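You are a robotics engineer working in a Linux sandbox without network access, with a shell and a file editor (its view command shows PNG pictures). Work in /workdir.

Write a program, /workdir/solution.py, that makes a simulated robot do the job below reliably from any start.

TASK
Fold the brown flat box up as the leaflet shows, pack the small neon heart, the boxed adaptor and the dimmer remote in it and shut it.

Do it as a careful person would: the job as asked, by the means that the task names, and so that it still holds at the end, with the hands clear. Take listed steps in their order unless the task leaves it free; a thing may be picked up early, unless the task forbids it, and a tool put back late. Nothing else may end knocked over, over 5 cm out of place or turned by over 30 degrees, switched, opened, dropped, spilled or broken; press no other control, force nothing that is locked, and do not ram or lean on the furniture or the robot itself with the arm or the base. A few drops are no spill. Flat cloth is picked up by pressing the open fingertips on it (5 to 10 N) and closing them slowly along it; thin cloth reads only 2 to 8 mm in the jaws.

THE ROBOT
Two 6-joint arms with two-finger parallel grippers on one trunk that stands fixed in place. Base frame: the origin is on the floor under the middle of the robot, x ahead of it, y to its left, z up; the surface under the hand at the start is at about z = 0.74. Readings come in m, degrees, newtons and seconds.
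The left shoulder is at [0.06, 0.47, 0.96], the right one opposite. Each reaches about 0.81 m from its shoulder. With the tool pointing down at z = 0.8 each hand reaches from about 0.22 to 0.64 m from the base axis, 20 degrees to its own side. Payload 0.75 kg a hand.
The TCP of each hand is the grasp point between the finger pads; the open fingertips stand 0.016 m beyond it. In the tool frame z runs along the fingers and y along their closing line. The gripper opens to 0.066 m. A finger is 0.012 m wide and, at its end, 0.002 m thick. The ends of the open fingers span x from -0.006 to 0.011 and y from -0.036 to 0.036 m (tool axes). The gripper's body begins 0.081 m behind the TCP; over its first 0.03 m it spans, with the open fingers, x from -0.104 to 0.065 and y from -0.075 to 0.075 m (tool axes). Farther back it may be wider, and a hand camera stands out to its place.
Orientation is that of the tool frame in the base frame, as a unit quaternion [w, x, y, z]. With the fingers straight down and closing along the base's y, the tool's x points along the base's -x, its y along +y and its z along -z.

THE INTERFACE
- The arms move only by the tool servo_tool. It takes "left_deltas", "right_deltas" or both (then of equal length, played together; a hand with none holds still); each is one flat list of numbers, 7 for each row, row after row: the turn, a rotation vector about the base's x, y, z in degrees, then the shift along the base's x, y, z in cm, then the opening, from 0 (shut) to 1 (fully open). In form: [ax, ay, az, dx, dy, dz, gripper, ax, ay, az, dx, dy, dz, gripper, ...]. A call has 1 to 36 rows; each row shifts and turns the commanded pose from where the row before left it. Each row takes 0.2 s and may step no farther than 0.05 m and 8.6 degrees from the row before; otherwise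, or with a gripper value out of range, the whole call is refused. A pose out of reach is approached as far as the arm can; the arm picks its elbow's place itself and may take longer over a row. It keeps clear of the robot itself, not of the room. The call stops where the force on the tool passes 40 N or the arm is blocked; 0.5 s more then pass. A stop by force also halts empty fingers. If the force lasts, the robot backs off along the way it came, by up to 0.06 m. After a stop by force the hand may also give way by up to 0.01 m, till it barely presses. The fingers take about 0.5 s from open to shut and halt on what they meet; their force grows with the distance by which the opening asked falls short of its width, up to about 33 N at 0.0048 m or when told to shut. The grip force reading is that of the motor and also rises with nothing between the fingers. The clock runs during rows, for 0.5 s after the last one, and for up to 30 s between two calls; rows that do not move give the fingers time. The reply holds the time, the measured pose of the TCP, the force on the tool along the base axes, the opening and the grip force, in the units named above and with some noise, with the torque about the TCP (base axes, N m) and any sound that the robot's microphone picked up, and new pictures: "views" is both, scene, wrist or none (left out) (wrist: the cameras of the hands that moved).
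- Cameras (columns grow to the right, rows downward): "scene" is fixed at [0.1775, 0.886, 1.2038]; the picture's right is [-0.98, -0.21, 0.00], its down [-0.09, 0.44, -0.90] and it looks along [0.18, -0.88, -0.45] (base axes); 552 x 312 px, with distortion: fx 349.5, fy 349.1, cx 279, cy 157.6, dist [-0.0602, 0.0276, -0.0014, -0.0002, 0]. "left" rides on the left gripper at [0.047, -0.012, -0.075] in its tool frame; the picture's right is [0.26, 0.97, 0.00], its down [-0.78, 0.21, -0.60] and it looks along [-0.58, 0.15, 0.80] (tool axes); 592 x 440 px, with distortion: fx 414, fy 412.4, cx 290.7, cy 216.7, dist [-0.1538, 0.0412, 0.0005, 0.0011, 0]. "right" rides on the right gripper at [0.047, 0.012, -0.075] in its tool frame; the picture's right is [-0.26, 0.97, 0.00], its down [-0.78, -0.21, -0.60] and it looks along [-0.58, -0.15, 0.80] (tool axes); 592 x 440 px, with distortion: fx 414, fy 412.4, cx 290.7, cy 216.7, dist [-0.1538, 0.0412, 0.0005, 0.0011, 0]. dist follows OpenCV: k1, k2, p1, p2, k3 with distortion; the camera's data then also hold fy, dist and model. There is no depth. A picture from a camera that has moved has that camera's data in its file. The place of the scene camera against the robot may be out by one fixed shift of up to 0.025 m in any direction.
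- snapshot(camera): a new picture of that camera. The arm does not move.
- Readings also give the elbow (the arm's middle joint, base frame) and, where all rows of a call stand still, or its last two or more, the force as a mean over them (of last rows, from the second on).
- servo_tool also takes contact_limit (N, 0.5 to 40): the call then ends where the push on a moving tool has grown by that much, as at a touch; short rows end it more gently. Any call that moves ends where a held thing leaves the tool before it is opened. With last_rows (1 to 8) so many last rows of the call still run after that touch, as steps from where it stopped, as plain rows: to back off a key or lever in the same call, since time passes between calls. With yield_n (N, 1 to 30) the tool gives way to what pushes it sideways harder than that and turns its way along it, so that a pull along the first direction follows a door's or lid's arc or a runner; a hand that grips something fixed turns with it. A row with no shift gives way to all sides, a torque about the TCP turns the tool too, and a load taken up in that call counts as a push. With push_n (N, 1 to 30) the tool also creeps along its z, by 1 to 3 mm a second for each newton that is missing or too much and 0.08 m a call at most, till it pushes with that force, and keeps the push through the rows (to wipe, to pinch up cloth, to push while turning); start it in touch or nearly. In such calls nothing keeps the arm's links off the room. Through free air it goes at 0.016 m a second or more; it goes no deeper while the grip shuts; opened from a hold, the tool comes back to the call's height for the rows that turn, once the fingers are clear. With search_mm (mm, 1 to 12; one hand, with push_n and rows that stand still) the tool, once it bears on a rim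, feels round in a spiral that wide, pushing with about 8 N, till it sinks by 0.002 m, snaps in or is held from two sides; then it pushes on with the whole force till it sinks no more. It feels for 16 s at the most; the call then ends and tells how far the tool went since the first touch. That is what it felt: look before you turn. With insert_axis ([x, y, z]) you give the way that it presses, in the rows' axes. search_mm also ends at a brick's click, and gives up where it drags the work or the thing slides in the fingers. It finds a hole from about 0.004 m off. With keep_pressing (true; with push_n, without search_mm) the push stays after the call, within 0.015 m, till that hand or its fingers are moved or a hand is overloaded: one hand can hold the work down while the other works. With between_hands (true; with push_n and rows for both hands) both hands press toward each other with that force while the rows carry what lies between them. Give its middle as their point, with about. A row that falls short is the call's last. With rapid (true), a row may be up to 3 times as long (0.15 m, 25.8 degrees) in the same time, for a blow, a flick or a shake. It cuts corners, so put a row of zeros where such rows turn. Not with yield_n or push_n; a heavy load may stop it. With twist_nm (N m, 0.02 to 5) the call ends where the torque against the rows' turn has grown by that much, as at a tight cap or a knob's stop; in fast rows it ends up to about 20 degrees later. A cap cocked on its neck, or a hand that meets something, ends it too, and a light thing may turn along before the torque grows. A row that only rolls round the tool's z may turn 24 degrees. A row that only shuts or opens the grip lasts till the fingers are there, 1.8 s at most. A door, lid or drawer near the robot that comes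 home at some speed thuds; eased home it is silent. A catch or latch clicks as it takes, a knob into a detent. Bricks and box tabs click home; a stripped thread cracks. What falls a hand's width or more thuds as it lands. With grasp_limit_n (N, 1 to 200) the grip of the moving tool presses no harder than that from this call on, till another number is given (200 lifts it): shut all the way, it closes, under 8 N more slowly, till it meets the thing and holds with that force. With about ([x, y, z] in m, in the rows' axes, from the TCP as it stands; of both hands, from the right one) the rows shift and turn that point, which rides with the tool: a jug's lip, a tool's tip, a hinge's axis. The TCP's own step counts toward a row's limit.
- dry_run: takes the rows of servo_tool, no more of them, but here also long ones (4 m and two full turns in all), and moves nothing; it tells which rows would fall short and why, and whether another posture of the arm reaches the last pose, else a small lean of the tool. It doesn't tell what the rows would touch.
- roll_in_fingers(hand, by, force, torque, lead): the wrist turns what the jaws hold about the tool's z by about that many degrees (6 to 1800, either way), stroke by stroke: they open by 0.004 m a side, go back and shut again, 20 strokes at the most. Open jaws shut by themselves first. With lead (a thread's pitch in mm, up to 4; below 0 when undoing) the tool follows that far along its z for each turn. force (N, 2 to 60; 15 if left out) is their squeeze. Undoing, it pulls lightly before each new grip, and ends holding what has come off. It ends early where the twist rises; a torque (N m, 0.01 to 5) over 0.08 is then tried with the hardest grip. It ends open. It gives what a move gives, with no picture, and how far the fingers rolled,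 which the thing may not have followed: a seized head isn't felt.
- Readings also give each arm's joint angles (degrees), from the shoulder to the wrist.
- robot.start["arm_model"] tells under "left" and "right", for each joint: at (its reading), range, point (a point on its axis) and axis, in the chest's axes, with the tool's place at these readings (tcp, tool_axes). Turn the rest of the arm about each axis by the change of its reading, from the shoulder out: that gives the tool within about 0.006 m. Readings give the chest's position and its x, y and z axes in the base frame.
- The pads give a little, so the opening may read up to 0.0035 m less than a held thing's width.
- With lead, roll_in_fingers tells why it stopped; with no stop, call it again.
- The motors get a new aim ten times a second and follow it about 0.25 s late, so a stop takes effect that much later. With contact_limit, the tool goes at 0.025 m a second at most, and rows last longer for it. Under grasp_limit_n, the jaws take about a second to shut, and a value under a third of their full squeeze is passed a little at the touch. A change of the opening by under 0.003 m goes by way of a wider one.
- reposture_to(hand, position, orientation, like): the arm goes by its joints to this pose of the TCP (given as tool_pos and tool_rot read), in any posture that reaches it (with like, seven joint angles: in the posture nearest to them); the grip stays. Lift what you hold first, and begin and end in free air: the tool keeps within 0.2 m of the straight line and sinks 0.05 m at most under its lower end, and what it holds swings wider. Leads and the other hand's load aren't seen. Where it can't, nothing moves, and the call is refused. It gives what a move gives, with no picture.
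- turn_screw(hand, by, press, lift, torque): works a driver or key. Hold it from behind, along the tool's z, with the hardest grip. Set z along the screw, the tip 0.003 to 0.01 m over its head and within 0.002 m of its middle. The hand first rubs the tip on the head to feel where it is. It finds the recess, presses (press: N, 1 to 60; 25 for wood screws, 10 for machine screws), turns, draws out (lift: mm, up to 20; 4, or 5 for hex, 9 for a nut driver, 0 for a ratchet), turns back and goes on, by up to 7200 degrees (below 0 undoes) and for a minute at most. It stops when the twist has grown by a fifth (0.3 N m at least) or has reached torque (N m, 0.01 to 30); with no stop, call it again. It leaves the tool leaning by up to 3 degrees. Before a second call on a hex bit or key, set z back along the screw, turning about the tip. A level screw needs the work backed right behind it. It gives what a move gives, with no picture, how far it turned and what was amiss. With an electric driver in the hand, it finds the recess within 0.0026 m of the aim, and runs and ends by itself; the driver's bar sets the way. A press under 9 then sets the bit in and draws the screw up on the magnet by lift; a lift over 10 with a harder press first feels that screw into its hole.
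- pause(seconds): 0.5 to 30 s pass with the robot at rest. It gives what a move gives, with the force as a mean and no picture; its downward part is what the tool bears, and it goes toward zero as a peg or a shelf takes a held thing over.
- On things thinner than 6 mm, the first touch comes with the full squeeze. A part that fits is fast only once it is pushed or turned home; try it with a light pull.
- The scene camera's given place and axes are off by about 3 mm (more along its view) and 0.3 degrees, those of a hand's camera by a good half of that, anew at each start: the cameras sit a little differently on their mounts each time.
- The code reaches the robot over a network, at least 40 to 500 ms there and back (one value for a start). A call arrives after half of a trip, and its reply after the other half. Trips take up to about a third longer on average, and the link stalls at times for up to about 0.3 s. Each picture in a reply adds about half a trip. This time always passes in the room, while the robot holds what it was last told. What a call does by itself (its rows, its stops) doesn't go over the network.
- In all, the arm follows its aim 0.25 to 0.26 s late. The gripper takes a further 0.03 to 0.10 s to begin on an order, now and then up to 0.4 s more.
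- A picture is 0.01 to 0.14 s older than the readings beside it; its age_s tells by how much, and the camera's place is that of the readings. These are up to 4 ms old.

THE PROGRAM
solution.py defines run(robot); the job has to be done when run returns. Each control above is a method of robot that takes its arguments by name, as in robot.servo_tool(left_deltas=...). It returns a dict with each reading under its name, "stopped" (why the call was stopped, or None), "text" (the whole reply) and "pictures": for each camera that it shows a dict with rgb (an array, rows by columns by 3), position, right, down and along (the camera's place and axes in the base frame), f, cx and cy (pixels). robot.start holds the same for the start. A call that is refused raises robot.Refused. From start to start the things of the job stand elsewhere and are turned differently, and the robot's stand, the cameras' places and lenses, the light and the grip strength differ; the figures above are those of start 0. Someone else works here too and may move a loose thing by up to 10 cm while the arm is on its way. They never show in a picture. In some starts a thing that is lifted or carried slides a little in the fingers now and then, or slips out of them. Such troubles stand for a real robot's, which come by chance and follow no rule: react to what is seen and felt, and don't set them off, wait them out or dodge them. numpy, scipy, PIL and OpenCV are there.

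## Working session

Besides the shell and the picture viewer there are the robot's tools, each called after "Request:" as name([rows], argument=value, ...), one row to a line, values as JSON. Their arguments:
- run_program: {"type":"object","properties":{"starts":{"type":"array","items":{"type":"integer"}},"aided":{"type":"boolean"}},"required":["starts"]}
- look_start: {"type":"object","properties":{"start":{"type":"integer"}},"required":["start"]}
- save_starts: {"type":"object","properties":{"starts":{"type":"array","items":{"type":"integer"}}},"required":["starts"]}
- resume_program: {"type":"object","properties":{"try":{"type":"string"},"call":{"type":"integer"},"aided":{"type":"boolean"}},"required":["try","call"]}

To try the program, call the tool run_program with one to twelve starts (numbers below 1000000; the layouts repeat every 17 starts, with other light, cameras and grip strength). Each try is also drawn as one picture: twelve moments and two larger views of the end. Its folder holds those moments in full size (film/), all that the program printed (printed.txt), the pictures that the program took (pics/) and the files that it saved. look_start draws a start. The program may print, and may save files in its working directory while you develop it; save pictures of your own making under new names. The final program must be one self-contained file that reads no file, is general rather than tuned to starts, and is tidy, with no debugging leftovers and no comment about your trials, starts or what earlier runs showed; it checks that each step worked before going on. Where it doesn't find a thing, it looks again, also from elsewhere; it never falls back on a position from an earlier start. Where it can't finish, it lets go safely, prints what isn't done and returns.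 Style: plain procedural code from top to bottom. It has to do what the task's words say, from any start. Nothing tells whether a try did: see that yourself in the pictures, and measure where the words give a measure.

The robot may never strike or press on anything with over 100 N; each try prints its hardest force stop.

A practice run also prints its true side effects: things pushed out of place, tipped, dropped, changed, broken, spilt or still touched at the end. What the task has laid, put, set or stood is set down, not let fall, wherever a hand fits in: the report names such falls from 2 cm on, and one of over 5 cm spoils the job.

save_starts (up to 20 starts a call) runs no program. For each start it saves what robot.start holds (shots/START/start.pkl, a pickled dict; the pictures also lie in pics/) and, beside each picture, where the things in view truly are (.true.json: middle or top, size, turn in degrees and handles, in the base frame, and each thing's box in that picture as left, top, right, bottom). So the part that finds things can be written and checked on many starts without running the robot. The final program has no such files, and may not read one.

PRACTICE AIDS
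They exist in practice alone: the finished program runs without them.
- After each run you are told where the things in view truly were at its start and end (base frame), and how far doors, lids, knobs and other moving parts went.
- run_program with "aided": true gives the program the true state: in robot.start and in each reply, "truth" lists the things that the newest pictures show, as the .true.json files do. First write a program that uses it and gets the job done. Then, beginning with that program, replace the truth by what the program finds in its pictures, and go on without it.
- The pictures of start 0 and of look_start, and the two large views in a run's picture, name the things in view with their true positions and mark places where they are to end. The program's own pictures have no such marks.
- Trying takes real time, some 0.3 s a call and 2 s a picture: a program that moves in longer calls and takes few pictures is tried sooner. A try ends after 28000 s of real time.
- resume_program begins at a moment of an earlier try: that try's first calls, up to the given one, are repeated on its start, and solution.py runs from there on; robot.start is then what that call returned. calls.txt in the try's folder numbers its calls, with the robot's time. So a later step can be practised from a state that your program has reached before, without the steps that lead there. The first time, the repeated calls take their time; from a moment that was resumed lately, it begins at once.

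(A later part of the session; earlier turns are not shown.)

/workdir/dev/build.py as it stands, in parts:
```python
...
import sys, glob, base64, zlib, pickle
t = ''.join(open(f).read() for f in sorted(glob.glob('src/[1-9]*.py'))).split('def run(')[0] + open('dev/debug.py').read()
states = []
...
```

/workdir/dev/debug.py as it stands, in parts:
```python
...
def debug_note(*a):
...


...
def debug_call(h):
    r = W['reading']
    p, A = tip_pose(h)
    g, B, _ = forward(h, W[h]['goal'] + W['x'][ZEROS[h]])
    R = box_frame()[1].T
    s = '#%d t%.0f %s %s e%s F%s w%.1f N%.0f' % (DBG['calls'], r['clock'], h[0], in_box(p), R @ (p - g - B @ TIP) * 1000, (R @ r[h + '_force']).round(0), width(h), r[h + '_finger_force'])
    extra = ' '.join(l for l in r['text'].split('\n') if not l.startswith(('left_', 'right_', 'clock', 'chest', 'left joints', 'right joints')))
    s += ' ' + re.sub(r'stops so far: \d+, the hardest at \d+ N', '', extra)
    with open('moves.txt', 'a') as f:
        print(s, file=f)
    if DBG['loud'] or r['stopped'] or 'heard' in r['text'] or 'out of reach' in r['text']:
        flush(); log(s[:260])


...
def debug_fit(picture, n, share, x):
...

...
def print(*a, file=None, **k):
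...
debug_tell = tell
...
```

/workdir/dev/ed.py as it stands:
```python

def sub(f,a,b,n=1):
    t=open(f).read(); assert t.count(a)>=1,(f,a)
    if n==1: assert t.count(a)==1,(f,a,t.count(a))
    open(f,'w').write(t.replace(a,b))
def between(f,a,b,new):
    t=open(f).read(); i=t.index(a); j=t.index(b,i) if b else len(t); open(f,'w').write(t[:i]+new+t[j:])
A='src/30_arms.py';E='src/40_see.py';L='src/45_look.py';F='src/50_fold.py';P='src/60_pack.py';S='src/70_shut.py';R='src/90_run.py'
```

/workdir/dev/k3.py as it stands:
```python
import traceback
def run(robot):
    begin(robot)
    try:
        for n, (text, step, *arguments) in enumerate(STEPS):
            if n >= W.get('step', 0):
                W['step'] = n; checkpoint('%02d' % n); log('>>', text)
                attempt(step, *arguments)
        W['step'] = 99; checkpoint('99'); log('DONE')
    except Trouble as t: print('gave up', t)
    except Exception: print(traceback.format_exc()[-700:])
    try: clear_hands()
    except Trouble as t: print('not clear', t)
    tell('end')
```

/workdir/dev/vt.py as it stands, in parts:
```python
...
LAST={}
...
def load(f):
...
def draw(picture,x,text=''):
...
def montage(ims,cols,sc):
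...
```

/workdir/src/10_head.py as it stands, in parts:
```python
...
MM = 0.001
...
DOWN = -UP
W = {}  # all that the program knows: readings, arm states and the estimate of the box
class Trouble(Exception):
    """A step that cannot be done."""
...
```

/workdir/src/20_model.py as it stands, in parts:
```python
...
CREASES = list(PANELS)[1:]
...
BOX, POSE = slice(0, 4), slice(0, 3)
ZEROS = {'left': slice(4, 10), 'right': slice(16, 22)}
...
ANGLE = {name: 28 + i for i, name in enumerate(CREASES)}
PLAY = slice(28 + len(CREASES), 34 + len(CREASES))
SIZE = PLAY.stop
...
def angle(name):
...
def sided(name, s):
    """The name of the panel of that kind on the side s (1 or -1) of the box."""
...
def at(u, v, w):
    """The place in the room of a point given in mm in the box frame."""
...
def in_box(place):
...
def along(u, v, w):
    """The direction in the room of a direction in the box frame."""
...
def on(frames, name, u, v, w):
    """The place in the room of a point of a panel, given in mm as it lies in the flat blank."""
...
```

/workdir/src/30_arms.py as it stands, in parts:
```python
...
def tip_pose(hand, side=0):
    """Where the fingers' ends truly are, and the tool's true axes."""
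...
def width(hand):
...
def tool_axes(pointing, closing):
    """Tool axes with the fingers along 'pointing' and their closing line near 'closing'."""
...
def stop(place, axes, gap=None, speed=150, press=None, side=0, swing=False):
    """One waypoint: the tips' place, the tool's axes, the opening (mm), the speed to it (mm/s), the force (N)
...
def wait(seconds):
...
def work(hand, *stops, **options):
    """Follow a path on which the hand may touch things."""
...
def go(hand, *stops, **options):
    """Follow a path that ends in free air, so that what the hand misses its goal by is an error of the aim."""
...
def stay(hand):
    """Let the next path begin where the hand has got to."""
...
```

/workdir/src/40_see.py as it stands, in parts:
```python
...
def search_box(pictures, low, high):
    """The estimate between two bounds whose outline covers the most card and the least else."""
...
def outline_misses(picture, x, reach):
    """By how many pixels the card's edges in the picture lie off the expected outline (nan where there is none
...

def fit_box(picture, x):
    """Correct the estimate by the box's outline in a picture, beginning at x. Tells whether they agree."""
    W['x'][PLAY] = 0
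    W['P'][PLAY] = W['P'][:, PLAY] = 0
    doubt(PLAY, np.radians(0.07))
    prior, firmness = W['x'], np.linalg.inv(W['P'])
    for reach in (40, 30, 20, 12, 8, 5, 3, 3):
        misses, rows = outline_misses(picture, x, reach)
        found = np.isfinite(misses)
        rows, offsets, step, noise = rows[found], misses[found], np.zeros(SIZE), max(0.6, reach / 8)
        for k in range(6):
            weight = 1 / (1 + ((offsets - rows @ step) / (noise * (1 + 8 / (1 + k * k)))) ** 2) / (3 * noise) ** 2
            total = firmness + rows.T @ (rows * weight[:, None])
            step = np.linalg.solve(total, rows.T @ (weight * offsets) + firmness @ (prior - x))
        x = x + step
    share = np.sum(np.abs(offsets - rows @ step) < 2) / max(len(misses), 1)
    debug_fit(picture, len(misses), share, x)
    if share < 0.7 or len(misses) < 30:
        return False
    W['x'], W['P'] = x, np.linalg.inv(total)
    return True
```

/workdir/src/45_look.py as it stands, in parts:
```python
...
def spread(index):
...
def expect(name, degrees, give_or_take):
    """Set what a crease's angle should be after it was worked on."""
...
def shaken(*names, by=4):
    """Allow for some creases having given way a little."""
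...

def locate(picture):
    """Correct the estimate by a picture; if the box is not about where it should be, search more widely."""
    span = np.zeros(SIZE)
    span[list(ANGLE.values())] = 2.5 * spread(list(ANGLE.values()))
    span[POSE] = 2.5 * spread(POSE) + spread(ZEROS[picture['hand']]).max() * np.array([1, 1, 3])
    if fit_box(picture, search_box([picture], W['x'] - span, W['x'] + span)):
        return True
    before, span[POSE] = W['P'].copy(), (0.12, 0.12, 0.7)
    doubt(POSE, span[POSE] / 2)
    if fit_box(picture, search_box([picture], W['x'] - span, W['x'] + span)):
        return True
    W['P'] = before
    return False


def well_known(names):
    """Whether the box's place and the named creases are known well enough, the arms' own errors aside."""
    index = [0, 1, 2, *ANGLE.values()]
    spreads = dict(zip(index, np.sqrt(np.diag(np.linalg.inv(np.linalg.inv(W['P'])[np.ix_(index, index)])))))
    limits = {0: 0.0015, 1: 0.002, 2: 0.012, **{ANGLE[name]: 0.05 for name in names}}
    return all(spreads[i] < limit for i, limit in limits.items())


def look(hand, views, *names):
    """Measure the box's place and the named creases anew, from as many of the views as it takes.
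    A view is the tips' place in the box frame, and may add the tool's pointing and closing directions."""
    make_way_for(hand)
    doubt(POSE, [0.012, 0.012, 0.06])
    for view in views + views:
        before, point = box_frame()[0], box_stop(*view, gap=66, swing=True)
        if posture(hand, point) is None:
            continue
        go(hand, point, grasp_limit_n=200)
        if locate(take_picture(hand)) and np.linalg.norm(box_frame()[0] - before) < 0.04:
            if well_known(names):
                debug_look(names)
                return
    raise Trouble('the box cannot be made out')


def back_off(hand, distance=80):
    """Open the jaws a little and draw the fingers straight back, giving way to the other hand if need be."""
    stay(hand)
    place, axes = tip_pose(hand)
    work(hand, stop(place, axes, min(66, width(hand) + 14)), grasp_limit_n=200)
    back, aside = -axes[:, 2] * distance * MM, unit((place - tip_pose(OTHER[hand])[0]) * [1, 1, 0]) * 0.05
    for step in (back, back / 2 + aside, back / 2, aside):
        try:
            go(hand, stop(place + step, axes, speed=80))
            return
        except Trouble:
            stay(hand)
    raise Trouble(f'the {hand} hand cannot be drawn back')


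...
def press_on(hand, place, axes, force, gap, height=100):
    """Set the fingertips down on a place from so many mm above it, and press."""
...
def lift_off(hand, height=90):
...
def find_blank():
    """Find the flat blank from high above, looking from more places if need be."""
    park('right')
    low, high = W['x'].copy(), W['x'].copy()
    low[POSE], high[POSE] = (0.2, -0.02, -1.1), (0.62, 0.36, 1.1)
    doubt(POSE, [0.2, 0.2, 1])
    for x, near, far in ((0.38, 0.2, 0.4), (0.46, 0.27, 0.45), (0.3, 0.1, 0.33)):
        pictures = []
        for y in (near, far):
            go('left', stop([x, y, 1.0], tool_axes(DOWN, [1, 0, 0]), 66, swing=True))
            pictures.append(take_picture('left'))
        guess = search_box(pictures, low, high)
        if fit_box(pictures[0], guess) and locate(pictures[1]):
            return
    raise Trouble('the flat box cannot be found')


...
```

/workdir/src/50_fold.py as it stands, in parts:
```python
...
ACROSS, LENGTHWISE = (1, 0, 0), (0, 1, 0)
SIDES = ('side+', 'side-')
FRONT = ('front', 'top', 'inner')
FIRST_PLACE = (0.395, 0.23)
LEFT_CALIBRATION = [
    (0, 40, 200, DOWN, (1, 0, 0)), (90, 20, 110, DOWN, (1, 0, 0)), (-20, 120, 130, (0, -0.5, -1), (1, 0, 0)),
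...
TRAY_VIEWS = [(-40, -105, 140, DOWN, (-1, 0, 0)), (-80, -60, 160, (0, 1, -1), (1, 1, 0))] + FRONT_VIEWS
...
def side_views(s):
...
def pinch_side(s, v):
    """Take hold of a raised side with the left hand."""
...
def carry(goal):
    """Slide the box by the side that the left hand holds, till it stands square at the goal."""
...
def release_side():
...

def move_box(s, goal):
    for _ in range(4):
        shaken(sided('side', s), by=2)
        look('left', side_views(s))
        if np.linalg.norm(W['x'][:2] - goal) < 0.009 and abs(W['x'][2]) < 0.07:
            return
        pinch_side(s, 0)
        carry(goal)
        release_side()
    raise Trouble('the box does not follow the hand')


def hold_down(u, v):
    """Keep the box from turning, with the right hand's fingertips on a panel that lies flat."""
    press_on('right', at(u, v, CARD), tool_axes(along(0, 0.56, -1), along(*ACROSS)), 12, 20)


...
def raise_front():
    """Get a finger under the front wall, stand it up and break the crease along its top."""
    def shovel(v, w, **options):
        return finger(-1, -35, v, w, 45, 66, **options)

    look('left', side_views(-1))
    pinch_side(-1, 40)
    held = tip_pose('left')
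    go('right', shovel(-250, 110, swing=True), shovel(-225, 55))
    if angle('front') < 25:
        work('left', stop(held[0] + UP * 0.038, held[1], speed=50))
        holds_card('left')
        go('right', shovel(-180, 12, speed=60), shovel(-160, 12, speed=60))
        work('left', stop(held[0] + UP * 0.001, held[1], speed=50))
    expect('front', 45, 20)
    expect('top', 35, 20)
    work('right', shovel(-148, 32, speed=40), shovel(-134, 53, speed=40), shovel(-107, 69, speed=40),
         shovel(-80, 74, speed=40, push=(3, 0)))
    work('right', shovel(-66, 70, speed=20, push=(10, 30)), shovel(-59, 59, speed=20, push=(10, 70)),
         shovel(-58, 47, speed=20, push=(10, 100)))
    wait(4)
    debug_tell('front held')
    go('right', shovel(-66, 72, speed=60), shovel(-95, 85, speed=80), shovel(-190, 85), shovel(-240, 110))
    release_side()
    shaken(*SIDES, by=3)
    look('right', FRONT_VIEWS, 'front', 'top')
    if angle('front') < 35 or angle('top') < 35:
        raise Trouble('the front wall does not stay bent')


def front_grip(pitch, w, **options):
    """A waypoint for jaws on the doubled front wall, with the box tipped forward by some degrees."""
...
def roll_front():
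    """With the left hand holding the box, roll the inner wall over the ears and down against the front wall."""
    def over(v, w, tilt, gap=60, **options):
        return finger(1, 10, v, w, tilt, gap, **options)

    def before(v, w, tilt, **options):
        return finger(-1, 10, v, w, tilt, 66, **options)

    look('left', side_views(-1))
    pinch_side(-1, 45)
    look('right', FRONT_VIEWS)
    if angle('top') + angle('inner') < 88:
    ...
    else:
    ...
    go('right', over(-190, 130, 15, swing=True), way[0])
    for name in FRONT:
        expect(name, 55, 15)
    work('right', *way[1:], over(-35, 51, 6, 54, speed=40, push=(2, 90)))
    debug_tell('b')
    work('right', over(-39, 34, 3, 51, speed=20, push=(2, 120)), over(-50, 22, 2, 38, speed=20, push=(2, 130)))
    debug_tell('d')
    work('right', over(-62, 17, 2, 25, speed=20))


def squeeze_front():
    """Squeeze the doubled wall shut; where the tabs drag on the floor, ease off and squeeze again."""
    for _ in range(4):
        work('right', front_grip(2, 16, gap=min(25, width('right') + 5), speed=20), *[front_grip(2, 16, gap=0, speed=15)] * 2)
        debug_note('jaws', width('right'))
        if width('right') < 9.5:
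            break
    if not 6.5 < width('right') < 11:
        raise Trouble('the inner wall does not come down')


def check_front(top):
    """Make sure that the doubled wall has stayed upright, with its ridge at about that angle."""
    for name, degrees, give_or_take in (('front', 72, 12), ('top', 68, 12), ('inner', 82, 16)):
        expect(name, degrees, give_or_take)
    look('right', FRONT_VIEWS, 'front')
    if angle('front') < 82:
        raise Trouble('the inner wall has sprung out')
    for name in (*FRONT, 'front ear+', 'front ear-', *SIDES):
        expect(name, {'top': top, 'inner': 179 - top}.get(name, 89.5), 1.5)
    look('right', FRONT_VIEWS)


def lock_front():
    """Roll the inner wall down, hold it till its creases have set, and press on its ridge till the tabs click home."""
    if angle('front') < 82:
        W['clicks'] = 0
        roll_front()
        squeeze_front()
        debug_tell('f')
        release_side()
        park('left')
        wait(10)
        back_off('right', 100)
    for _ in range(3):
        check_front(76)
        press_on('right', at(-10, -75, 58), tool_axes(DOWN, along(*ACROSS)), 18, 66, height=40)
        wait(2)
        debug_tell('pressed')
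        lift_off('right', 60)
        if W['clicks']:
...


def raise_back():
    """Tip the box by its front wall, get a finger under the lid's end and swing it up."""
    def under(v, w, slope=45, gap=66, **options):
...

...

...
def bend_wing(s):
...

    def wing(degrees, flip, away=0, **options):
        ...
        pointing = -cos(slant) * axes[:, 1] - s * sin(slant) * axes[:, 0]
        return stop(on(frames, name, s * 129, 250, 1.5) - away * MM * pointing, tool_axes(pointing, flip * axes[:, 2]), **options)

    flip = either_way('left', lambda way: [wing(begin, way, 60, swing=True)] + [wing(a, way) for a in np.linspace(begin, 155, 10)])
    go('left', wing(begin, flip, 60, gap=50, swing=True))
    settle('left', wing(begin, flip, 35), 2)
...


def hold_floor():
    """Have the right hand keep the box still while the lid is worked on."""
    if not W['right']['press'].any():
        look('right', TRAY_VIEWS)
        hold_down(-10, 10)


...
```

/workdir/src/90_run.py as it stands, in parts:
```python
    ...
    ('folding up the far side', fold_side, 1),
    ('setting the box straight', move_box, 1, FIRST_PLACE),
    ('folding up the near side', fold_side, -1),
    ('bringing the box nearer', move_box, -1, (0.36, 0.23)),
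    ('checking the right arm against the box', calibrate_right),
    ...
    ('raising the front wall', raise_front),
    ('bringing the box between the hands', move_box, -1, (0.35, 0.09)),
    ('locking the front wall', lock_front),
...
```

Request:
resume_program(try="066_start11", call=249, aided=true)

```text
start 11: the program ran to its end; ended at 521 s after 34 calls; force stops 0; side effects: order box is still touched; order box left side is still touched; picture: runs/068_start11/film.png
truly, at the start (base frame, m): brown flat box middle [0.265, 0.179, 0.741], turned -3.0 degrees; small neon heart middle [0.427, -0.03, 0.749], turned -77.0 degrees; brown flat box inside top [0.266, 0.181, 0.743], turned -3.0 degrees; boxed adaptor middle [0.576, 0.003, 0.752], turned 60.0 degrees; dimmer remote middle [0.322, -0.125, 0.748], turned 158.0 degrees; brown flat box inner wall middle [0.256, 0.012, 0.741], turned to -0.0 degrees (shut 90.0, open 0.0); brown flat box right front ear middle [0.382, 0.065, 0.741], turned to -0.0 degrees (shut 90.0, open 0.0); brown flat box wall top middle [0.258, 0.041, 0.741], turned to -0.0 degrees (shut 90.0, open 0.0); brown flat box front wall middle [0.259, 0.071, 0.741], turned to -0.0 degrees (shut 90.0, open 0.0); brown flat box right side middle [0.388, 0.172, 0.741], turned to 0.0 degrees (shut 90.0, open 0.0); brown flat box right back ear middle [0.394, 0.28, 0.741], turned to 0.0 degrees (shut 90.0, open 0.0); brown flat box back wall middle [0.272, 0.287, 0.741], turned to -0.0 degrees (shut 90.0, open 0.0); slotted deck middle [0.425, -0.3, 0.773], turned -90.0 degrees; brown flat box right lid wing middle [0.39, 0.387, 0.741], turned to 0.0 degrees (shut 90.0, open 0.0); pink light bar middle [0.29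, -0.305, 0.749], turned -90.0 degrees; deck rest middle [0.425, -0.3, 0.75], turned -90.0 degrees
truly, at the end (base frame, m): brown flat box middle [0.347, 0.08, 0.742], turned -1.0 degrees; small neon heart middle [0.422, -0.048, 0.749], turned -83.0 degrees; brown flat box inside top [0.347, 0.081, 0.743], turned -1.0 degrees; boxed adaptor middle [0.576, 0.003, 0.752], turned 60.0 degrees; dimmer remote middle [0.322, -0.125, 0.748], turned 158.0 degrees; brown flat box front wall middle [0.346, -0.002, 0.768], turned to 89.5 degrees (shut 90.0, open 0.0); brown flat box inner wall middle [0.346, 0.005, 0.769], turned to 97.9 degrees (shut 90.0, open 0.0); brown flat box wall top middle [0.346, 0.001, 0.795], turned to 81.2 degrees (shut 90.0, open 0.0); brown flat box left side middle [0.251, 0.081, 0.768], turned to 90.3 degrees (shut 90.0, open 0.0); brown flat box left back ear middle [0.252, 0.188, 0.769], turned to -0.9 degrees (shut 90.0, open 0.0); brown flat box right front ear middle [0.414, 0.0, 0.769], turned to 89.6 degrees (shut 90.0, open 0.0); brown flat box left front ear middle [0.279, 0.002, 0.768], turned to 89.6 degrees (shut 90.0, open 0.0); brown flat box back wall middle [0.349, 0.188, 0.742], turned to -0.5 degrees (shut 90.0, open 0.0); brown flat box right side middle [0.444, 0.078, 0.768], turned to 88.8 degrees (shut 90.0, open 0.0); brown flat box left lid wing middle [0.238, 0.296, 0.742], turned to 0.3 degrees (shut 90.0, open 0.0); brown flat box lid middle [0.35, 0.291, 0.742], turned to 0.2 degrees (shut 90.0, open 0.0)
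truly, parts that move: brown flat box inner wall turns from 90 (shut) to 0 (open) degrees: -0 at the start, -0 to 109.5 on the way, 97.9 at the end; brown flat box right front ear turns from 90 (shut) to 0 (open) degrees: -0 at the start, -0 to 91 on the way, 89.6 at the end; brown flat box wall top turns from 90 (shut) to 0 (open) degrees: -0 at the start, -0 to 97.7 on the way, 81.2 at the end; brown flat box front wall turns from 90 (shut) to 0 (open) degrees: -0 at the start, -0 to 90 on the way, 89.5 at the end; brown flat box right side turns from 90 (shut) to 0 (open) degrees: 0 at the start, 0 to 90.2 on the way, 88.8 at the end; brown flat box right back ear turns from 90 (shut) to 0 (open) degrees: 0 at the start, 0 to 0 on the way, 0 at the end; brown flat box back wall turns from 90 (shut) to 0 (open) degrees: -0 at the start, -0.5 to -0 on the way, -0.5 at the end; brown flat box right lid wing turns from 90 (shut) to 0 (open) degrees: 0 at the start, 0 to 0 on the way, 0 at the end
```

```bash
cd /workdir && dev/lg 068 . 40 150
```

```text
--- runs/068_start11
L251 t473 (0.352 0.092 1) e(3 5 0) l108:0.96
    jaws 1.7
L256 t484 (0.349 0.091 1) e(1 4 0) r115:1.00
T259 b (0.349, 0.087, 0.742, 1.0, 0) front=89 fre+=91 fre-=90 inner=10 side+=90 side-=90 top=96
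T261 d (0.348, 0.084, 0.742, 0.0, 0) front=89 fre+=90 fre-=90 inner=49 side+=90 side-=90 top=98
sq [ 10.7 -81.1  15.9] Fz-0 w9.2 N33 90.0 70.6 109.5 0
4s [ 10.7 -82.   15.9] Fz-0 w8.2 N33 89.9 70.7 109.4 0
light [ 10.1 -82.2  15.7] Fz2 w8.8 N8 89.9 71.9 108.2 0
push7 [  9.3 -83.5  15.3] Fz6 w9.2 N7 89.8 75.5 104.7 0
    jaws 19.7 jaws 9.2
#272 t509 r [  7.8 -84.7  13.2] e[-2.9 -2.7 -2.7] F[0. 3. 9.] w9.5 N6 head pan, tilt: [-13.3, 53.4] heard: click, click 
push11 [  7.8 -84.7  13.2] Fz9 w9.5 N6 89.6 80.3 100.1 2
push15 [  6.5 -85.6   8.6] Fz10 w9.9 N7 89.6 80.3 100.1 2
4s [  5.2 -86.5   5.4] Fz8 w9.2 N6 89.6 80.3 100.1 2
gap11 [  2.  -88.5   3. ] Fz2 w13.3 N3 89.6 81.1 98.4 2
gap15 [  1.7 -89.5   2.8] Fz3 w15.0 N1 89.6 81.4 98.4 2
gap22 [  2.7 -90.5   3. ] Fz4 w22.1 N1 89.5 81.2 97.9 2
```

```bash
cd /workdir
cat > tmp/t5.py <<'E'
exec(open('/workdir/dev/vt.py').read())
ims=[]
for n in (272,274,286):
    p,xt,t=load(f'runs/067_start11/pic_{n}.pkl')
    if n==272: x0,P0=W['x'].copy(),W['P'].copy()
    print(n,{k:round(angle(k)) for k in CREASES if abs(angle(k))>3}, np.degrees(spread(list(ANGLE.values()))).round(0), spread(POSE)*1000)
    for i in range(4):
        W['x'],W['P']=x0.copy(),P0.copy()
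        ok=locate(p); print('  ',ok,round(LAST['share'],2),LAST['n'],[round(np.degrees(LAST['x'][ANGLE[k]])) for k in FRONT+SIDES],(LAST['x'][:2]-xt[:2])*1000)
    ims+=[draw(p,LAST['x'],str(n)),draw(p,xt,'true')]
montage(ims,2,0.6)
E
python3 tmp/t5.py
```

```text
272 {'front': 72, 'top': 68, 'inner': 82, 'side+': 84, 'front ear+': 86, 'side-': 85, 'front ear-': 86} [12. 12. 16.  0.  0.  0.  1.  2.  1.  0.  0.  0.  2.  1.  0.  0.] [12.2 12.2 60.2]
   True 0.71 143 [86, 67, 82, 84, 85] [  6.2 -22.9]
   True 0.72 143 [86, 67, 82, 84, 85] [  6.1 -22.5]
   True 0.71 143 [86, 67, 82, 84, 85] [  6.2 -22.9]
   False 0.69 143 [84, 67, 82, 84, 85] [  6.1 -21. ]
274 {'front': 86, 'top': 67, 'inner': 82, 'side+': 84, 'front ear+': 86, 'side-': 85, 'front ear-': 86} [ 1. 12. 16.  0.  0.  0.  1.  2.  1.  0.  0.  0.  2.  1.  0.  0.] [1.9 2.1 5.3]
   True 0.9 211 [68, 68, 82, 84, 85] [2.4 5.6]
   True 0.9 211 [68, 68, 82, 84, 85] [2.4 5.6]
   True 0.89 214 [59, 68, 82, 84, 85] [2.4 5.8]
   True 0.89 214 [59, 68, 82, 84, 85] [2.4 6. ]
286 {'front': 72, 'top': 68, 'inner': 82, 'side+': 90, 'front ear+': 90, 'side-': 90, 'front ear-': 90} [12. 12. 16.  0.  0.  0.  1.  2.  1.  0.  0.  2.  2.  1.  0.  0.] [12.3 12.2 60.3]
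   True 0.76 116 [48, 64, 77, 84, 85] [ 4.2 -8.4]
   True 0.76 114 [48, 62, 72, 84, 85] [ 4.3 -8.5]
   True 0.77 115 [48, 62, 72, 84, 85] [ 4.2 -8.5]
   True 0.76 114 [48, 62, 72, 84, 85] [ 4.3 -8.5]
```

View /workdir/tmp/a.png

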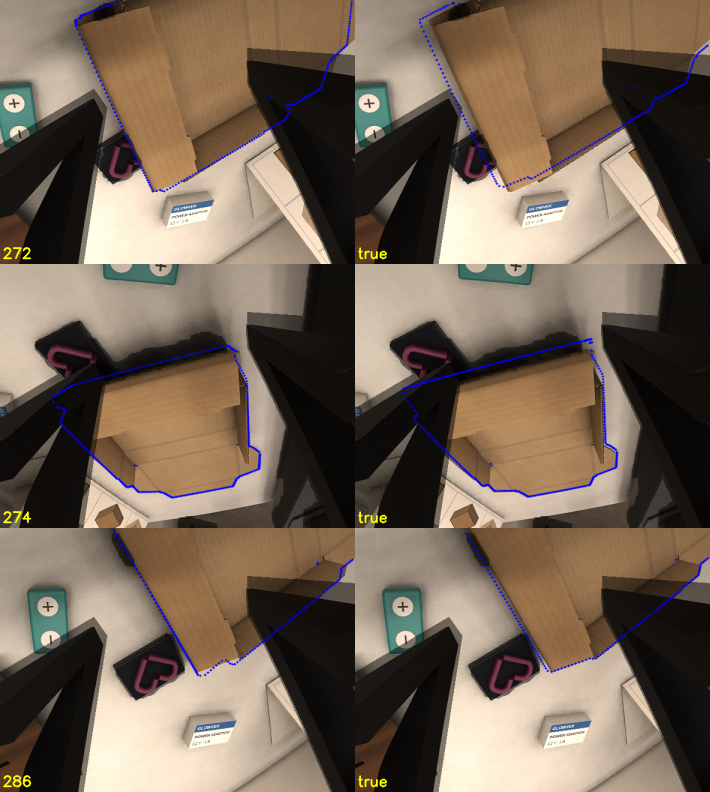

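```bash
cd /workdir && cat runs/06[2-6]*/log.txt | grep -oE " [lr][0-9]+:[01]\.[0-9]+" | awk -F: '{printf "%.2f\n", int($2*20)/20}' | sort | uniq -c | tr '\n' ' '; echo; grep -hE "^L.* [lr][0-9]+:0\.([0-7][0-9]|8[0-4])" runs/06[2-6]*/log.txt | cut -c1-150 | head -30
```

```text
      3 0.80       6 0.85      22 0.90     197 0.95      90 1.00 
L238 t516 (0.351 0.090 1) e(5 1 -0) l58:0.84
L259 t560 (0.350 0.083 1) e(5 -0 -0) l25:0.88 l27:0.81 l81:0.99
L317 t691 (0.347 0.068 2) e(4 0 -0) top=73/81 inner=106/100 l27:0.85 l28:0.82 l81:1.00
```

```bash
cd /workdir && python3 - <<'E'
import sys; sys.path.insert(0,'dev')
from ed import *
between(E,'def fit_box(picture, x):',None,'''def fit_box(picture, x, covariance):
    """Fit the box's outline to a picture, beginning at x. Gives the share of the outline that then agrees,
    the corrected estimate and its covariance."""
    prior, covariance = W['x'].copy(), covariance.copy()
    prior[PLAY] = covariance[PLAY] = covariance[:, PLAY] = 0
    covariance[PLAY, PLAY] = np.eye(6) * np.radians(0.07) ** 2
    firmness = np.linalg.inv(covariance)
    for reach in (40, 30, 20, 12, 8, 5, 3, 3):
        misses, rows = outline_misses(picture, x, reach)
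        found = np.isfinite(misses)
        rows, offsets, step, noise = rows[found], misses[found], np.zeros(SIZE), max(0.6, reach / 8)
        for k in range(6):
            weight = 1 / (1 + ((offsets - rows @ step) / (noise * (1 + 8 / (1 + k * k)))) ** 2) / (3 * noise) ** 2
            total = firmness + rows.T @ (rows * weight[:, None])
            step = np.linalg.solve(total, rows.T @ (weight * offsets) + firmness @ (prior - x))
        x = x + step
    share = np.sum(np.abs(offsets - rows @ step) < 2) / max(len(misses), 40)
    debug_fit(picture, len(misses), share, x)
    return share, x, np.linalg.inv(total)


def accept(share, x, covariance):
    """Take a fit over as the estimate if it is good enough."""
    if share > 0.78:
        W['x'], W['P'] = x, covariance
    return share > 0.78
''')
between(L,'def locate(picture):','def well_known','''def locate(picture):
    """Correct the estimate by a picture; if the box is not about where it should be, search more widely."""
    span, fits = np.zeros(SIZE), []
    span[list(ANGLE.values())] = 2.5 * spread(list(ANGLE.values()))
    near = 2.5 * spread(POSE) + spread(ZEROS[picture['hand']]).max() * np.array([1, 1, 3])
    for span[POSE], handicap in ((near, 0), (near, 0), ((0.12, 0.12, 0.7), 0.04)):
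        covariance = W['P'].copy()
        if handicap:
            covariance[POSE, POSE] += np.diag(span[POSE] / 2) ** 2
        share, *fit = fit_box(picture, search_box([picture], W['x'] - span, W['x'] + span), covariance)
        fits.append((share - handicap, *fit))
        if share > 0.9:
            break
    return accept(*max(fits, key=lambda fit: fit[0]))


''')
sub(L,"""    for view in views + views:
        before,""","""    for count, view in enumerate(views * 3):
        if count == 2 * len(views):
            shaken(*CREASES, by=12)
        before,""")
sub(L,"        if fit_box(pictures[0], guess) and locate","        if accept(*fit_box(pictures[0], guess, W['P'])) and locate")
between(F,'def squeeze_front():','def raise_back():','''def squeeze_front():
    """Squeeze the doubled wall shut; where the tabs drag on the floor, ease off and squeeze again."""
    for _ in range(5):
        work('right', front_grip(2, 17, gap=min(25, width('right') + 5), speed=20),
             *[front_grip(2, 17, gap=0, speed=15)] * 2, grasp_limit_n=200)
        debug_note('jaws', width('right'))
        if width('right') < 9.5:
            break
    if not 6.5 < width('right') < 11:
        raise Trouble('the inner wall does not come down')


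def draw_tabs_in():
    """Slide the lightly closed jaws down the doubled wall, which draws its tabs into their slots."""
    wait(2)
    stay('right')
    place, axes = tip_pose('right')
    for force in (3, 7, 11, 13):
        if not W['clicks']:
            work('right', *[stop(place, axes, 0, press=DOWN * force)] * 2, grasp_limit_n=5)
            wait(1)
            debug_tell('drawn')


def expect_front(top):
    for name in (*FRONT, 'front ear+', 'front ear-', *SIDES):
        expect(name, {'top': top, 'inner': 179 - top}.get(name, 89.5), 1.5)


def lock_front():
    """Roll the inner wall down till its tabs click, and press them home."""
    if not W['clicks']:
        roll_front()
        for _ in range(3):
            squeeze_front()
            draw_tabs_in()
            if W['clicks']:
                break
        else:
            raise Trouble('the tabs do not click home')
        expect_front(81)
        back_off('right', 100)
        release_side()
    look('right', TRAY_VIEWS)
    height = in_box(press_on('right', at(-10, -75, 58), tool_axes(DOWN, along(*ACROSS)), 19, 66, height=40))[2]
    wait(2)
    debug_tell('pressed %.1f' % height)
    if in_box(tip_pose('right')[0])[2] < 48:
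        W['clicks'] = 0
        for name in FRONT:
            expect(name, 65, 18)
        raise Trouble('the inner wall has sprung out')
    lift_off('right', 60)
    expect_front(89)


''')
sub(F,"    height = in_box(press_on('right', at(-10, -75, 58), tool_axes(DOWN, along(*ACROSS)), 19, 66, height=40))[2]\n","    press_on('right', at(-10, -75, 58), tool_axes(DOWN, along(*ACROSS)), 19, 66, height=40)\n")
sub(F,"debug_tell('pressed %.1f' % height)","debug_tell('pressed')")
sub(F,"""        expect(name, 55, 15)
    work('right', *way""","""        expect(name, 65, 18)
    work('right', *way""")
sub(F,"""    debug_tell('b')
""","");sub(F,"""    debug_tell('d')
""","")
sub('dev/debug.py',"""'chest', 'left joints'""","""'chest', 'head', 'left joints'""")
E
python3 tmp/t5.py | cut -c1-100; python3 dev/build.py dev/k3.py runs/066_start11/ck_10.pkl
```

```text
272 {'front': 72, 'top': 68, 'inner': 82, 'side+': 84, 'front ear+': 86, 'side-': 85, 'front ear-': 
   False 0.73 143 [87, 67, 82, 84, 85] [  6.2 -23.2]
   False 0.79 194 [87, 67, 82, 84, 85] [  6.8 -22.8]
   False 0.79 194 [87, 67, 82, 84, 85] [  6.8 -22.8]
   False 0.72 149 [87, 67, 82, 84, 85] [  6.5 -22.9]
274 {'front': 86, 'top': 67, 'inner': 82, 'side+': 84, 'front ear+': 86, 'side-': 85, 'front ear-': 
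   True 0.9 210 [68, 68, 82, 84, 85] [2.5 5.4]
   True 0.9 210 [68, 68, 82, 84, 85] [2.5 5.4]
   True 0.89 214 [59, 68, 82, 84, 85] [2.4 5.5]
   True 0.9 210 [68, 68, 82, 84, 85] [2.5 5.4]
286 {'front': 72, 'top': 68, 'inner': 82, 'side+': 90, 'front ear+': 90, 'side-': 90, 'front ear-': 
   False 0.76 114 [48, 62, 72, 84, 85] [ 4.3 -8.5]
   False 0.76 114 [48, 62, 72, 84, 85] [ 4.3 -8.5]
   False 0.76 114 [48, 62, 72, 84, 85] [ 4.3 -8.5]
   False 0.76 114 [48, 62, 72, 84, 85] [ 4.3 -8.5]
066_start11 resume at call 249
```

Request:
resume_program(try="066_start11", call=249, aided=true)

```text
start 11: the program ran to its end; ended at 836 s after 182 calls; force stops 0; side effects: none; picture: runs/069_start11/film.png
truly, at the start (base frame, m): brown flat box middle [0.265, 0.179, 0.741], turned -3.0 degrees; small neon heart middle [0.427, -0.03, 0.749], turned -77.0 degrees; brown flat box inside top [0.266, 0.181, 0.743], turned -3.0 degrees; boxed adaptor middle [0.576, 0.003, 0.752], turned 60.0 degrees; dimmer remote middle [0.322, -0.125, 0.748], turned 158.0 degrees; brown flat box inner wall middle [0.256, 0.012, 0.741], turned to -0.0 degrees (shut 90.0, open 0.0); brown flat box right front ear middle [0.382, 0.065, 0.741], turned to -0.0 degrees (shut 90.0, open 0.0); brown flat box wall top middle [0.258, 0.041, 0.741], turned to -0.0 degrees (shut 90.0, open 0.0); brown flat box front wall middle [0.259, 0.071, 0.741], turned to -0.0 degrees (shut 90.0, open 0.0); brown flat box right side middle [0.388, 0.172, 0.741], turned to 0.0 degrees (shut 90.0, open 0.0); brown flat box right back ear middle [0.394, 0.28, 0.741], turned to 0.0 degrees (shut 90.0, open 0.0); brown flat box back wall middle [0.272, 0.287, 0.741], turned to -0.0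 degrees (shut 90.0, open 0.0); slotted deck middle [0.425, -0.3, 0.773], turned -90.0 degrees; brown flat box right lid wing middle [0.39, 0.387, 0.741], turned to 0.0 degrees (shut 90.0, open 0.0); pink light bar middle [0.29, -0.305, 0.749], turned -90.0 degrees; deck rest middle [0.425, -0.3, 0.75], turned -90.0 degrees
truly, at the end (base frame, m): brown flat box middle [0.341, 0.081, 0.741], turned -1.0 degrees; small neon heart middle [0.423, -0.051, 0.749], turned -86.0 degrees; brown flat box inside top [0.341, 0.083, 0.743], turned -1.0 degrees; boxed adaptor middle [0.576, 0.003, 0.752], turned 60.0 degrees; dimmer remote middle [0.322, -0.125, 0.748], turned 158.0 degrees; brown flat box left lid wing middle [0.231, 0.268, 0.824], turned to 0.4 degrees (shut 90.0, open 0.0); brown flat box lid flap middle [0.344, 0.342, 0.883], turned to 0.2 degrees (shut 90.0, open 0.0); brown flat box lid middle [0.343, 0.264, 0.822], turned to 0.2 degrees (shut 90.0, open 0.0); slotted deck middle [0.425, -0.3, 0.773], turned -90.0 degrees; pink light bar middle [0.29, -0.305, 0.749], turned -90.0 degrees; deck rest middle [0.425, -0.3, 0.75], turned -90.0 degrees; green light bar middle [0.245, -0.305, 0.749], turned -90.0 degrees; brown flat box left back ear middle [0.274, 0.161, 0.768], turned to 86.9 degrees (shut 90.0, open 0.0); brown flat box right lid wing middle [0.436, 0.253, 0.84], turned to 87.2 degrees (shut 90.0, open 0.0); brown flat box back wall middle [0.342, 0.184, 0.758], turned to 38.0 degrees (shut 90.0, open 0.0); brown flat box wall top middle [0.34, 0.002, 0.795], turned to 88.8 degrees (shut 90.0, open 0.0)
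truly, parts that move: brown flat box inner wall turns from 90 (shut) to 0 (open) degrees: -0 at the start, -0 to 109.5 on the way, 90.5 at the end; brown flat box right front ear turns from 90 (shut) to 0 (open) degrees: -0 at the start, -0 to 91.2 on the way, 89.6 at the end; brown flat box wall top turns from 90 (shut) to 0 (open) degrees: -0 at the start, -0 to 97.8 on the way, 88.8 at the end; brown flat box front wall turns from 90 (shut) to 0 (open) degrees: -0 at the start, -0 to 90 on the way, 89.5 at the end; brown flat box right side turns from 90 (shut) to 0 (open) degrees: 0 at the start, 0 to 90.2 on the way, 89.1 at the end; brown flat box right back ear turns from 90 (shut) to 0 (open) degrees: 0 at the start, -0.7 to 143.2 on the way, 85.1 at the end; brown flat box back wall turns from 90 (shut) to 0 (open) degrees: -0 at the start, -1.7 to 90.5 on the way, 38 at the end; brown flat box right lid wing turns from 90 (shut) to 0 (open) degrees: 0 at the start, -0.1 to 150.2 on the way, 87.2 at the end
Once more, because the left hand was stopped (out of reach)
Once more, because the left hand was stopped (out of reach)
gave up the left hand was stopped (out of reach)
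not clear the hands cannot be taken away
```

```bash
cd /workdir && dev/lg 069 . 110 170
```

```text
--- runs/069_start11
== 10 249 t472 >> locking the front wall
L251 t473 (0.352 0.092 1) e(3 5 0) l108:0.96
    jaws 1.7
L256 t484 (0.349 0.091 1) e(1 4 0) r115:0.99
    jaws 14.6 jaws 8.2
T266 drawn (0.348, 0.083, 0.742, 0.0, 0) front=90 fre+=90 fre-=90 inner=107 side+=89 side-=90 top=73
T269 drawn (0.348, 0.083, 0.742, 0.0, 0) front=90 fre+=90 fre-=90 inner=101 side+=89 side-=90 top=80
#270 t509 r [  8.2 -84.   14.6] e[-1.4 -2.  -1.8] F[ 1.  2. 10.] w9.2 N7 heard: click, click 
T272 drawn (0.348, 0.082, 0.742, 0.0, 0) front=90 fre+=90 fre-=90 inner=100 side+=89 side-=90 top=80
L278 t522 (0.351 0.087 0) e(2 4 0) r245:1.00
T285 pressed (0.349, 0.083, 0.743, 0.0, 1) front=90 fre+=90 fre-=90 inner=87 side+=89 side-=90 top=92
== 11 286 t538 >> folding in the far back ear
L289 t545 (0.351 0.081 1) e(3 2 1) l145:0.97
    jaws 2.0 jaws 2.4
== 12 304 t580 >> folding in the near back ear
L309 t590 (0.351 0.080 1) e(3 2 -0) l142:0.98
    jaws 2.0 jaws 1.7
== 13 324 t628 >> raising the back wall
L327 t637 (0.348 0.080 0) e(2 4 0) r211:1.00
    jaws 8.5 jaws 8.5
T345 back held (0.349, 0.076, 0.741, 0.0, 0) back=90 be+=90 be-=90 front=90 fre-=90 inner=90 lid=16 side+=89 side-=90 top=89
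L348 t682 (0.350 0.078 -0) e(1 2 1) back=40/41 lid=5/4 l218:0.95
== 14 348 t682 >> folding the far wing
L350 t684 (0.350 0.079 -0) e(1 3 1) back=40/41 lid=4/4 wing+=-0 l205:0.96
    jaws 2.0
T359 held 2.0 (0.348, 0.077, 0.741, 0.0, 0) back=45 be-=87 flap=-18 front=90 fre+=90 inner=90 lid=-2 side+=89 side-=90 top=89 wing+=150
L362 t722 (0.351 0.080 0) e(3 3 0) back=40/41 lid=2/1 wing+=87 l191:0.96
== 15 362 t722 >> folding the near wing
L364 t723 (0.350 0.080 0) e(2 3 0) back=40/41 lid=2/1 wing-=0 l203:0.96
#365 t727 l [-149.6  249.1  156.2] e[ 1.8 -0.3  6.2] F[ 1. -1.  2.] w50.0 N0 left hand out of reach, : row 12 (row 12: the arm would meet the robot's body; short by 0.003
!!365  the left hand was stopped (out of reach)
#367 t730 l [-163.2  279.4  186. ] e[ 15.6 -24.5 -20.6] F[-1. -3. -1.] w63.9 N0 left hand out of reach, : row 3 (row 3: the arm would meet the robot's body; short by 0.00
#368 t731 l [-163.2  279.7  186.3] e[ 26.9 -39.6   4.9] F[-1. -2. -0.] w63.9 N0 left hand out of reach, : row 1 (row 1: the arm would meet the robot's body; short by 0.01
L377 t749 (0.348 0.080 0) e(2 3 0) r156:0.99
L384 t763 (0.349 0.082 -0) e(2 3 -0) back=38/39 lid=1 wing-=0 l203:0.98
#385 t768 l [-149.6  255.2  150.3] e[1.9 0.6 6.6] F[2. 0. 0.] w50.0 N0 left hand out of reach, : row 13 (row 13: the arm would meet the robot's body; short by 0.005 m and
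!!385  the left hand was stopped (out of reach)
#387 t770 l [-160.5  282.2  176. ] e[ 16.2 -30.4 -23. ] F[ 1. -1. -2.] w63.9 N0 left hand out of reach, : row 3 (row 3: the arm would meet the robot's body; short by 0.01
#388 t771 l [-160.4  282.7  176.3] e[ 27.7 -44.5   1.6] F[ 1. -2. -1.] w63.9 N0 left hand out of reach, : row 1 (row 1: the arm would meet the robot's body; short by 0.01
L397 t788 (0.346 0.082 -0) e(2 3 -0) r163:0.98
L404 t802 (0.346 0.083 -0) e(2 2 -0) back=38/38 lid=1 wing-=0 l201:0.99
#405 t806 l [-150.4  258.5  147.7] e[1.1 1.2 7.3] F[3. 1. 1.] w50.0 N0 left hand out of reach, : row 13 (row 13: the arm would meet the robot's body; short by 0.007 m and
!!405 gave up the left hand was stopped (out of reach)
#407 t809 l [-159.9  284.2  172.1] e[ 15.6 -32.4 -24.5] F[-0. -1. -2.] w63.9 N0 left hand out of reach, : row 3 (row 3: the arm would meet the robot's body; short by 0.01
#408 t810 l [-159.9  284.3  172.2] e[ 28.2 -46.5   0. ] F[ 0. -2. -2.] w63.9 N0 left hand out of reach, : row 1 (row 1: the arm would meet the robot's body; short by 0.01
#409 t811 l [-159.8  284.7  172.9] e[ 3.1 -2.8  0.8] F[ 1. -2. -2.] w63.9 N0 left hand out of reach, : row 1 (row 1: the arm would meet the robot's body; short by 0.005 m
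#410 t812 l [-159.6  285.3  173.4] e[ 16.  -16.4  25.7] F[ 1. -1. -2.] w63.9 N0 left hand out of reach, : row 1 (row 1: the arm would meet the robot's body; short by 0.01
#417 t823 l [-157.6  287.6  175.6] e[ 26.7 -56.7 -47.2] F[ 0.  1. -2.] w63.9 N0 left hand out of reach, : row 1 (row 1: the arm would meet the robot's body; short by 0.02
#418 t824 l [-157.3  287.7  175.7] e[ 25.6 -76.3 -22.8] F[-0. -0. -2.] w63.9 N0 left hand out of reach, : row 1 (row 1: the arm would meet the robot's body; short by 0.01
#419 t825 l [-157.2  287.8  175.8] e[ 14.3 -27.5 -22.7] F[-0. -1. -1.] w63.9 N0 left hand out of reach, : row 1 (row 1: the arm would meet the robot's body; short by 0.02
#420 t826 l [-157.1  287.9  175.9] e[ 13.  -47.    1.7] F[-1.  0. -1.] w63.9 N0 left hand out of reach, : row 1 (row 1: the arm would meet the robot's body; short by 0.01
#422 t828 l [-156.5  289.   178.4] e[ 26.5 -56.7 -46.3] F[-0. -1. -2.] w63.9 N0 left hand out of reach, : row 1 (row 1: the arm would meet the robot's body; short by 0.01
#423 t829 l [-156.5  289.1  178.6] e[ 24.8 -76.4 -21.7] F[ 1. -2. -2.] w63.9 N0 left hand out of reach, : row 1 (row 1: the arm would meet the robot's body; short by 0.02
#424 t830 l [-156.4  289.2  178.7] e[ 13.7 -27.6 -21.6] F[ 1. -1. -2.] w63.9 N0 left hand out of reach, : row 1 (row 1: the arm would meet the robot's body; short by 0.01
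#425 t831 l [-156.2  289.3  178.9] e[ 12.1 -47.3   3. ] F[ 0. -2. -2.] w63.9 N0 left hand out of reach, : row 1 (row 1: the arm would meet the robot's body; short by 0.01
#427 t833 l [-155.4  290.   179.8] e[ 26.8 -57.3 -47.6] F[-1. -1. -2.] w63.9 N0 left hand out of reach, : row 1 (row 1: the arm would meet the robot's body; short by 0.02
#428 t834 l [-155.3  290.9  180.6] e[ 25.  -76.2 -22.5] F[-0. -1. -1.] w63.9 N0 left hand out of reach, : row 1 (row 1: the arm would meet the robot's body; short by 0.01
#429 t835 l [-155.3  291.   180.9] e[ 14.  -27.3 -22.3] F[ 0. -1. -2.] w63.9 N0 left hand out of reach, : row 1 (row 1: the arm would meet the robot's body; short by 0.02
#430 t836 l [-155.2  291.1  181. ] e[ 12.2 -47.    2.1] F[ 0. -1. -2.] w63.9 N0 left hand out of reach, : row 1 (row 1: the arm would meet the robot's body; short by 0.01
!!430 not clear the hands cannot be taken away
T431 end (0.341, 0.081, 0.741, -1.0, 0) back=38 be-=87 front=90 top=89 wing+=87
```

```bash
cd /workdir && python3 - <<'E'
import sys; sys.path.insert(0,'dev')
from ed import *
sub(L,"""    for step in (back, back / 2 + aside, back / 2, aside):""","""    ahead = np.array([0.05, 0, 0])
    for step in (back, back / 2 + aside, back / 2 + ahead, back / 2, aside, ahead):""")
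sub(L,"giving way to the other hand if need be.","giving way to the robot itself if need be.")
between(F,'def move_box(s, goal):','def hold_down','''def move_box(goal):
    """Make sure that the box stands square at a place; slide it there by a side if it does not."""
    for _ in range(5):
        s = -1 if angle('side-') > 70 and W['x'][0] > 0.343 else 1
        shaken(sided('side', s), by=2)
        look('left', side_views(s))
        if np.all(np.abs(W['x'][POSE] - (*goal, 0)) < (0.009, 0.016, 0.07)):
            return
        pinch_side(s, 0)
        carry(goal)
        release_side()
    raise Trouble('the box does not follow the hand')


''')
sub(F,"FIRST_PLACE = (0.395, 0.23)\n","FIRST_PLACE, SECOND_PLACE, LAST_PLACE = (0.395, 0.23), (0.36, 0.23), (0.354, 0.088)\n")
sub(F,"""    look('left', side_views(-1))
    pinch_side(-1, 40)""","""    move_box(SECOND_PLACE)
    pinch_side(-1, 40)""")
sub(F,"""    look('left', side_views(-1))
    pinch_side(-1, 45)""","""    move_box(LAST_PLACE)
    pinch_side(-1, 45)""")
sub(F,"""    look('right', TRAY_VIEWS)
    go('left', under(385""","""    move_box(LAST_PLACE)
    look('right', TRAY_VIEWS)
    go('left', under(385""")
sub(F,"""    if not W['right']['press'].any():
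        look('right', TRAY_VIEWS)""","""    if not W['right']['press'].any():
        move_box(LAST_PLACE)
        look('right', TRAY_VIEWS)""")
sub(F,"""        return stop(on(frames, name, s * 129, 250, 1.5) - away * MM * pointing, tool_axes(pointing, flip * axes[:, 2]), **options)""",
"""        return stop(on(frames, name, s * 129, 250 + away, 1.5), tool_axes(pointing, flip * axes[:, 2]), **options)""")
sub(F,"[wing(begin, way, 60, swing=True)]","[wing(begin, way, 50, swing=True)]")
sub(F,"go('left', wing(begin, flip, 60, gap=50, swing=True))","go('left', wing(begin, flip, 50, gap=50, swing=True))")
sub(R,"move_box, 1, FIRST_PLACE)","move_box, FIRST_PLACE)")
sub(R,"move_box, -1, (0.36, 0.23))","move_box, SECOND_PLACE)")
sub(R,"move_box, -1, (0.35, 0.09))","move_box, LAST_PLACE)")
E
sed -n 1,200p runs/069_start11/moves.txt | grep -E "^#36[0-5] " | cut -c1-120; python3 dev/build.py dev/k3.py runs/069_start11/ck_15.pkl
```

```text
#360 t717 l [100.  208.3 220. ] e[ 2.  -1.4  3.5] F[-0. -1. -3.] w65.6 N0 
#361 t722 l [-50.9 250.4 265.4] e[-0.9  0.4  5.4] F[ 3. -1.  1.] w65.6 N0 
#363 t723 l [-49.7 249.7 260.2] e[ 0.3 -0.3  0.2] F[ 2. -3.  1.] w65.6 N0 
#365 t727 l [-149.6  249.1  156.2] e[ 1.8 -0.3  6.2] F[ 1. -1.  2.] w50.0 N0 left hand out of reach, approached as far a
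069_start11 resume at call 362
```

Request:
resume_program(try="069_start11", call=362, aided=true)

```text
start 11: the program ran to its end; ended at 843 s after 63 calls; force stops 0; side effects: none; picture: runs/070_start11/film.png
truly, at the start (base frame, m): brown flat box middle [0.265, 0.179, 0.741], turned -3.0 degrees; small neon heart middle [0.427, -0.03, 0.749], turned -77.0 degrees; brown flat box inside top [0.266, 0.181, 0.743], turned -3.0 degrees; boxed adaptor middle [0.576, 0.003, 0.752], turned 60.0 degrees; dimmer remote middle [0.322, -0.125, 0.748], turned 158.0 degrees; brown flat box inner wall middle [0.256, 0.012, 0.741], turned to -0.0 degrees (shut 90.0, open 0.0); brown flat box right front ear middle [0.382, 0.065, 0.741], turned to -0.0 degrees (shut 90.0, open 0.0); brown flat box wall top middle [0.258, 0.041, 0.741], turned to -0.0 degrees (shut 90.0, open 0.0); brown flat box front wall middle [0.259, 0.071, 0.741], turned to -0.0 degrees (shut 90.0, open 0.0); brown flat box right side middle [0.388, 0.172, 0.741], turned to 0.0 degrees (shut 90.0, open 0.0); brown flat box right back ear middle [0.394, 0.28, 0.741], turned to 0.0 degrees (shut 90.0, open 0.0); brown flat box back wall middle [0.272, 0.287, 0.741], turned to -0.0 degrees (shut 90.0, open 0.0); slotted deck middle [0.425, -0.3, 0.773], turned -90.0 degrees; brown flat box right lid wing middle [0.39, 0.387, 0.741], turned to 0.0 degrees (shut 90.0, open 0.0); pink light bar middle [0.29, -0.305, 0.749], turned -90.0 degrees; deck rest middle [0.425, -0.3, 0.75], turned -90.0 degrees
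truly, at the end (base frame, m): brown flat box middle [0.341, 0.078, 0.741], turned -1.0 degrees; small neon heart middle [0.423, -0.051, 0.749], turned -86.0 degrees; brown flat box inside top [0.341, 0.08, 0.743], turned -1.0 degrees; boxed adaptor middle [0.576, 0.003, 0.752], turned 60.0 degrees; dimmer remote middle [0.322, -0.125, 0.748], turned 158.0 degrees; brown flat box lid flap middle [0.344, 0.338, 0.884], turned to 0.2 degrees (shut 90.0, open 0.0); brown flat box lid middle [0.343, 0.261, 0.822], turned to 0.2 degrees (shut 90.0, open 0.0); brown flat box right lid wing middle [0.436, 0.251, 0.84], turned to 87.2 degrees (shut 90.0, open 0.0); brown flat box left lid wing middle [0.231, 0.265, 0.824], turned to 0.4 degrees (shut 90.0, open 0.0); slotted deck middle [0.425, -0.3, 0.773], turned -90.0 degrees; pink light bar middle [0.29, -0.305, 0.749], turned -90.0 degrees; deck rest middle [0.425, -0.3, 0.75], turned -90.0 degrees; green light bar middle [0.245, -0.305, 0.749], turned -90.0 degrees; brown flat box wall top middle [0.341, 0.0, 0.795], turned to 88.8 degrees (shut 90.0, open 0.0); brown flat box back wall middle [0.342, 0.181, 0.758], turned to 38.3 degrees (shut 90.0, open 0.0); brown flat box front wall middle [0.341, -0.004, 0.768], turned to 89.5 degrees (shut 90.0, open 0.0)
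truly, parts that move: brown flat box inner wall turns from 90 (shut) to 0 (open) degrees: -0 at the start, -0 to 109.5 on the way, 90.5 at the end; brown flat box right front ear turns from 90 (shut) to 0 (open) degrees: -0 at the start, -0 to 91.2 on the way, 89.6 at the end; brown flat box wall top turns from 90 (shut) to 0 (open) degrees: -0 at the start, -0 to 97.8 on the way, 88.8 at the end; brown flat box front wall turns from 90 (shut) to 0 (open) degrees: -0 at the start, -0 to 90 on the way, 89.5 at the end; brown flat box right side turns from 90 (shut) to 0 (open) degrees: 0 at the start, 0 to 90.2 on the way, 89.1 at the end; brown flat box right back ear turns from 90 (shut) to 0 (open) degrees: 0 at the start, 0 to 85.4 on the way, 85.1 at the end; brown flat box back wall turns from 90 (shut) to 0 (open) degrees: -0 at the start, -1.7 to 90.5 on the way, 38.3 at the end; brown flat box right lid wing turns from 90 (shut) to 0 (open) degrees: 0 at the start, -0.1 to 150.2 on the way, 87.2 at the end
Once more, because the left hand was stopped (out of reach)
Once more, because the left hand was stopped (out of reach)
gave up the left hand was stopped (out of reach)
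```

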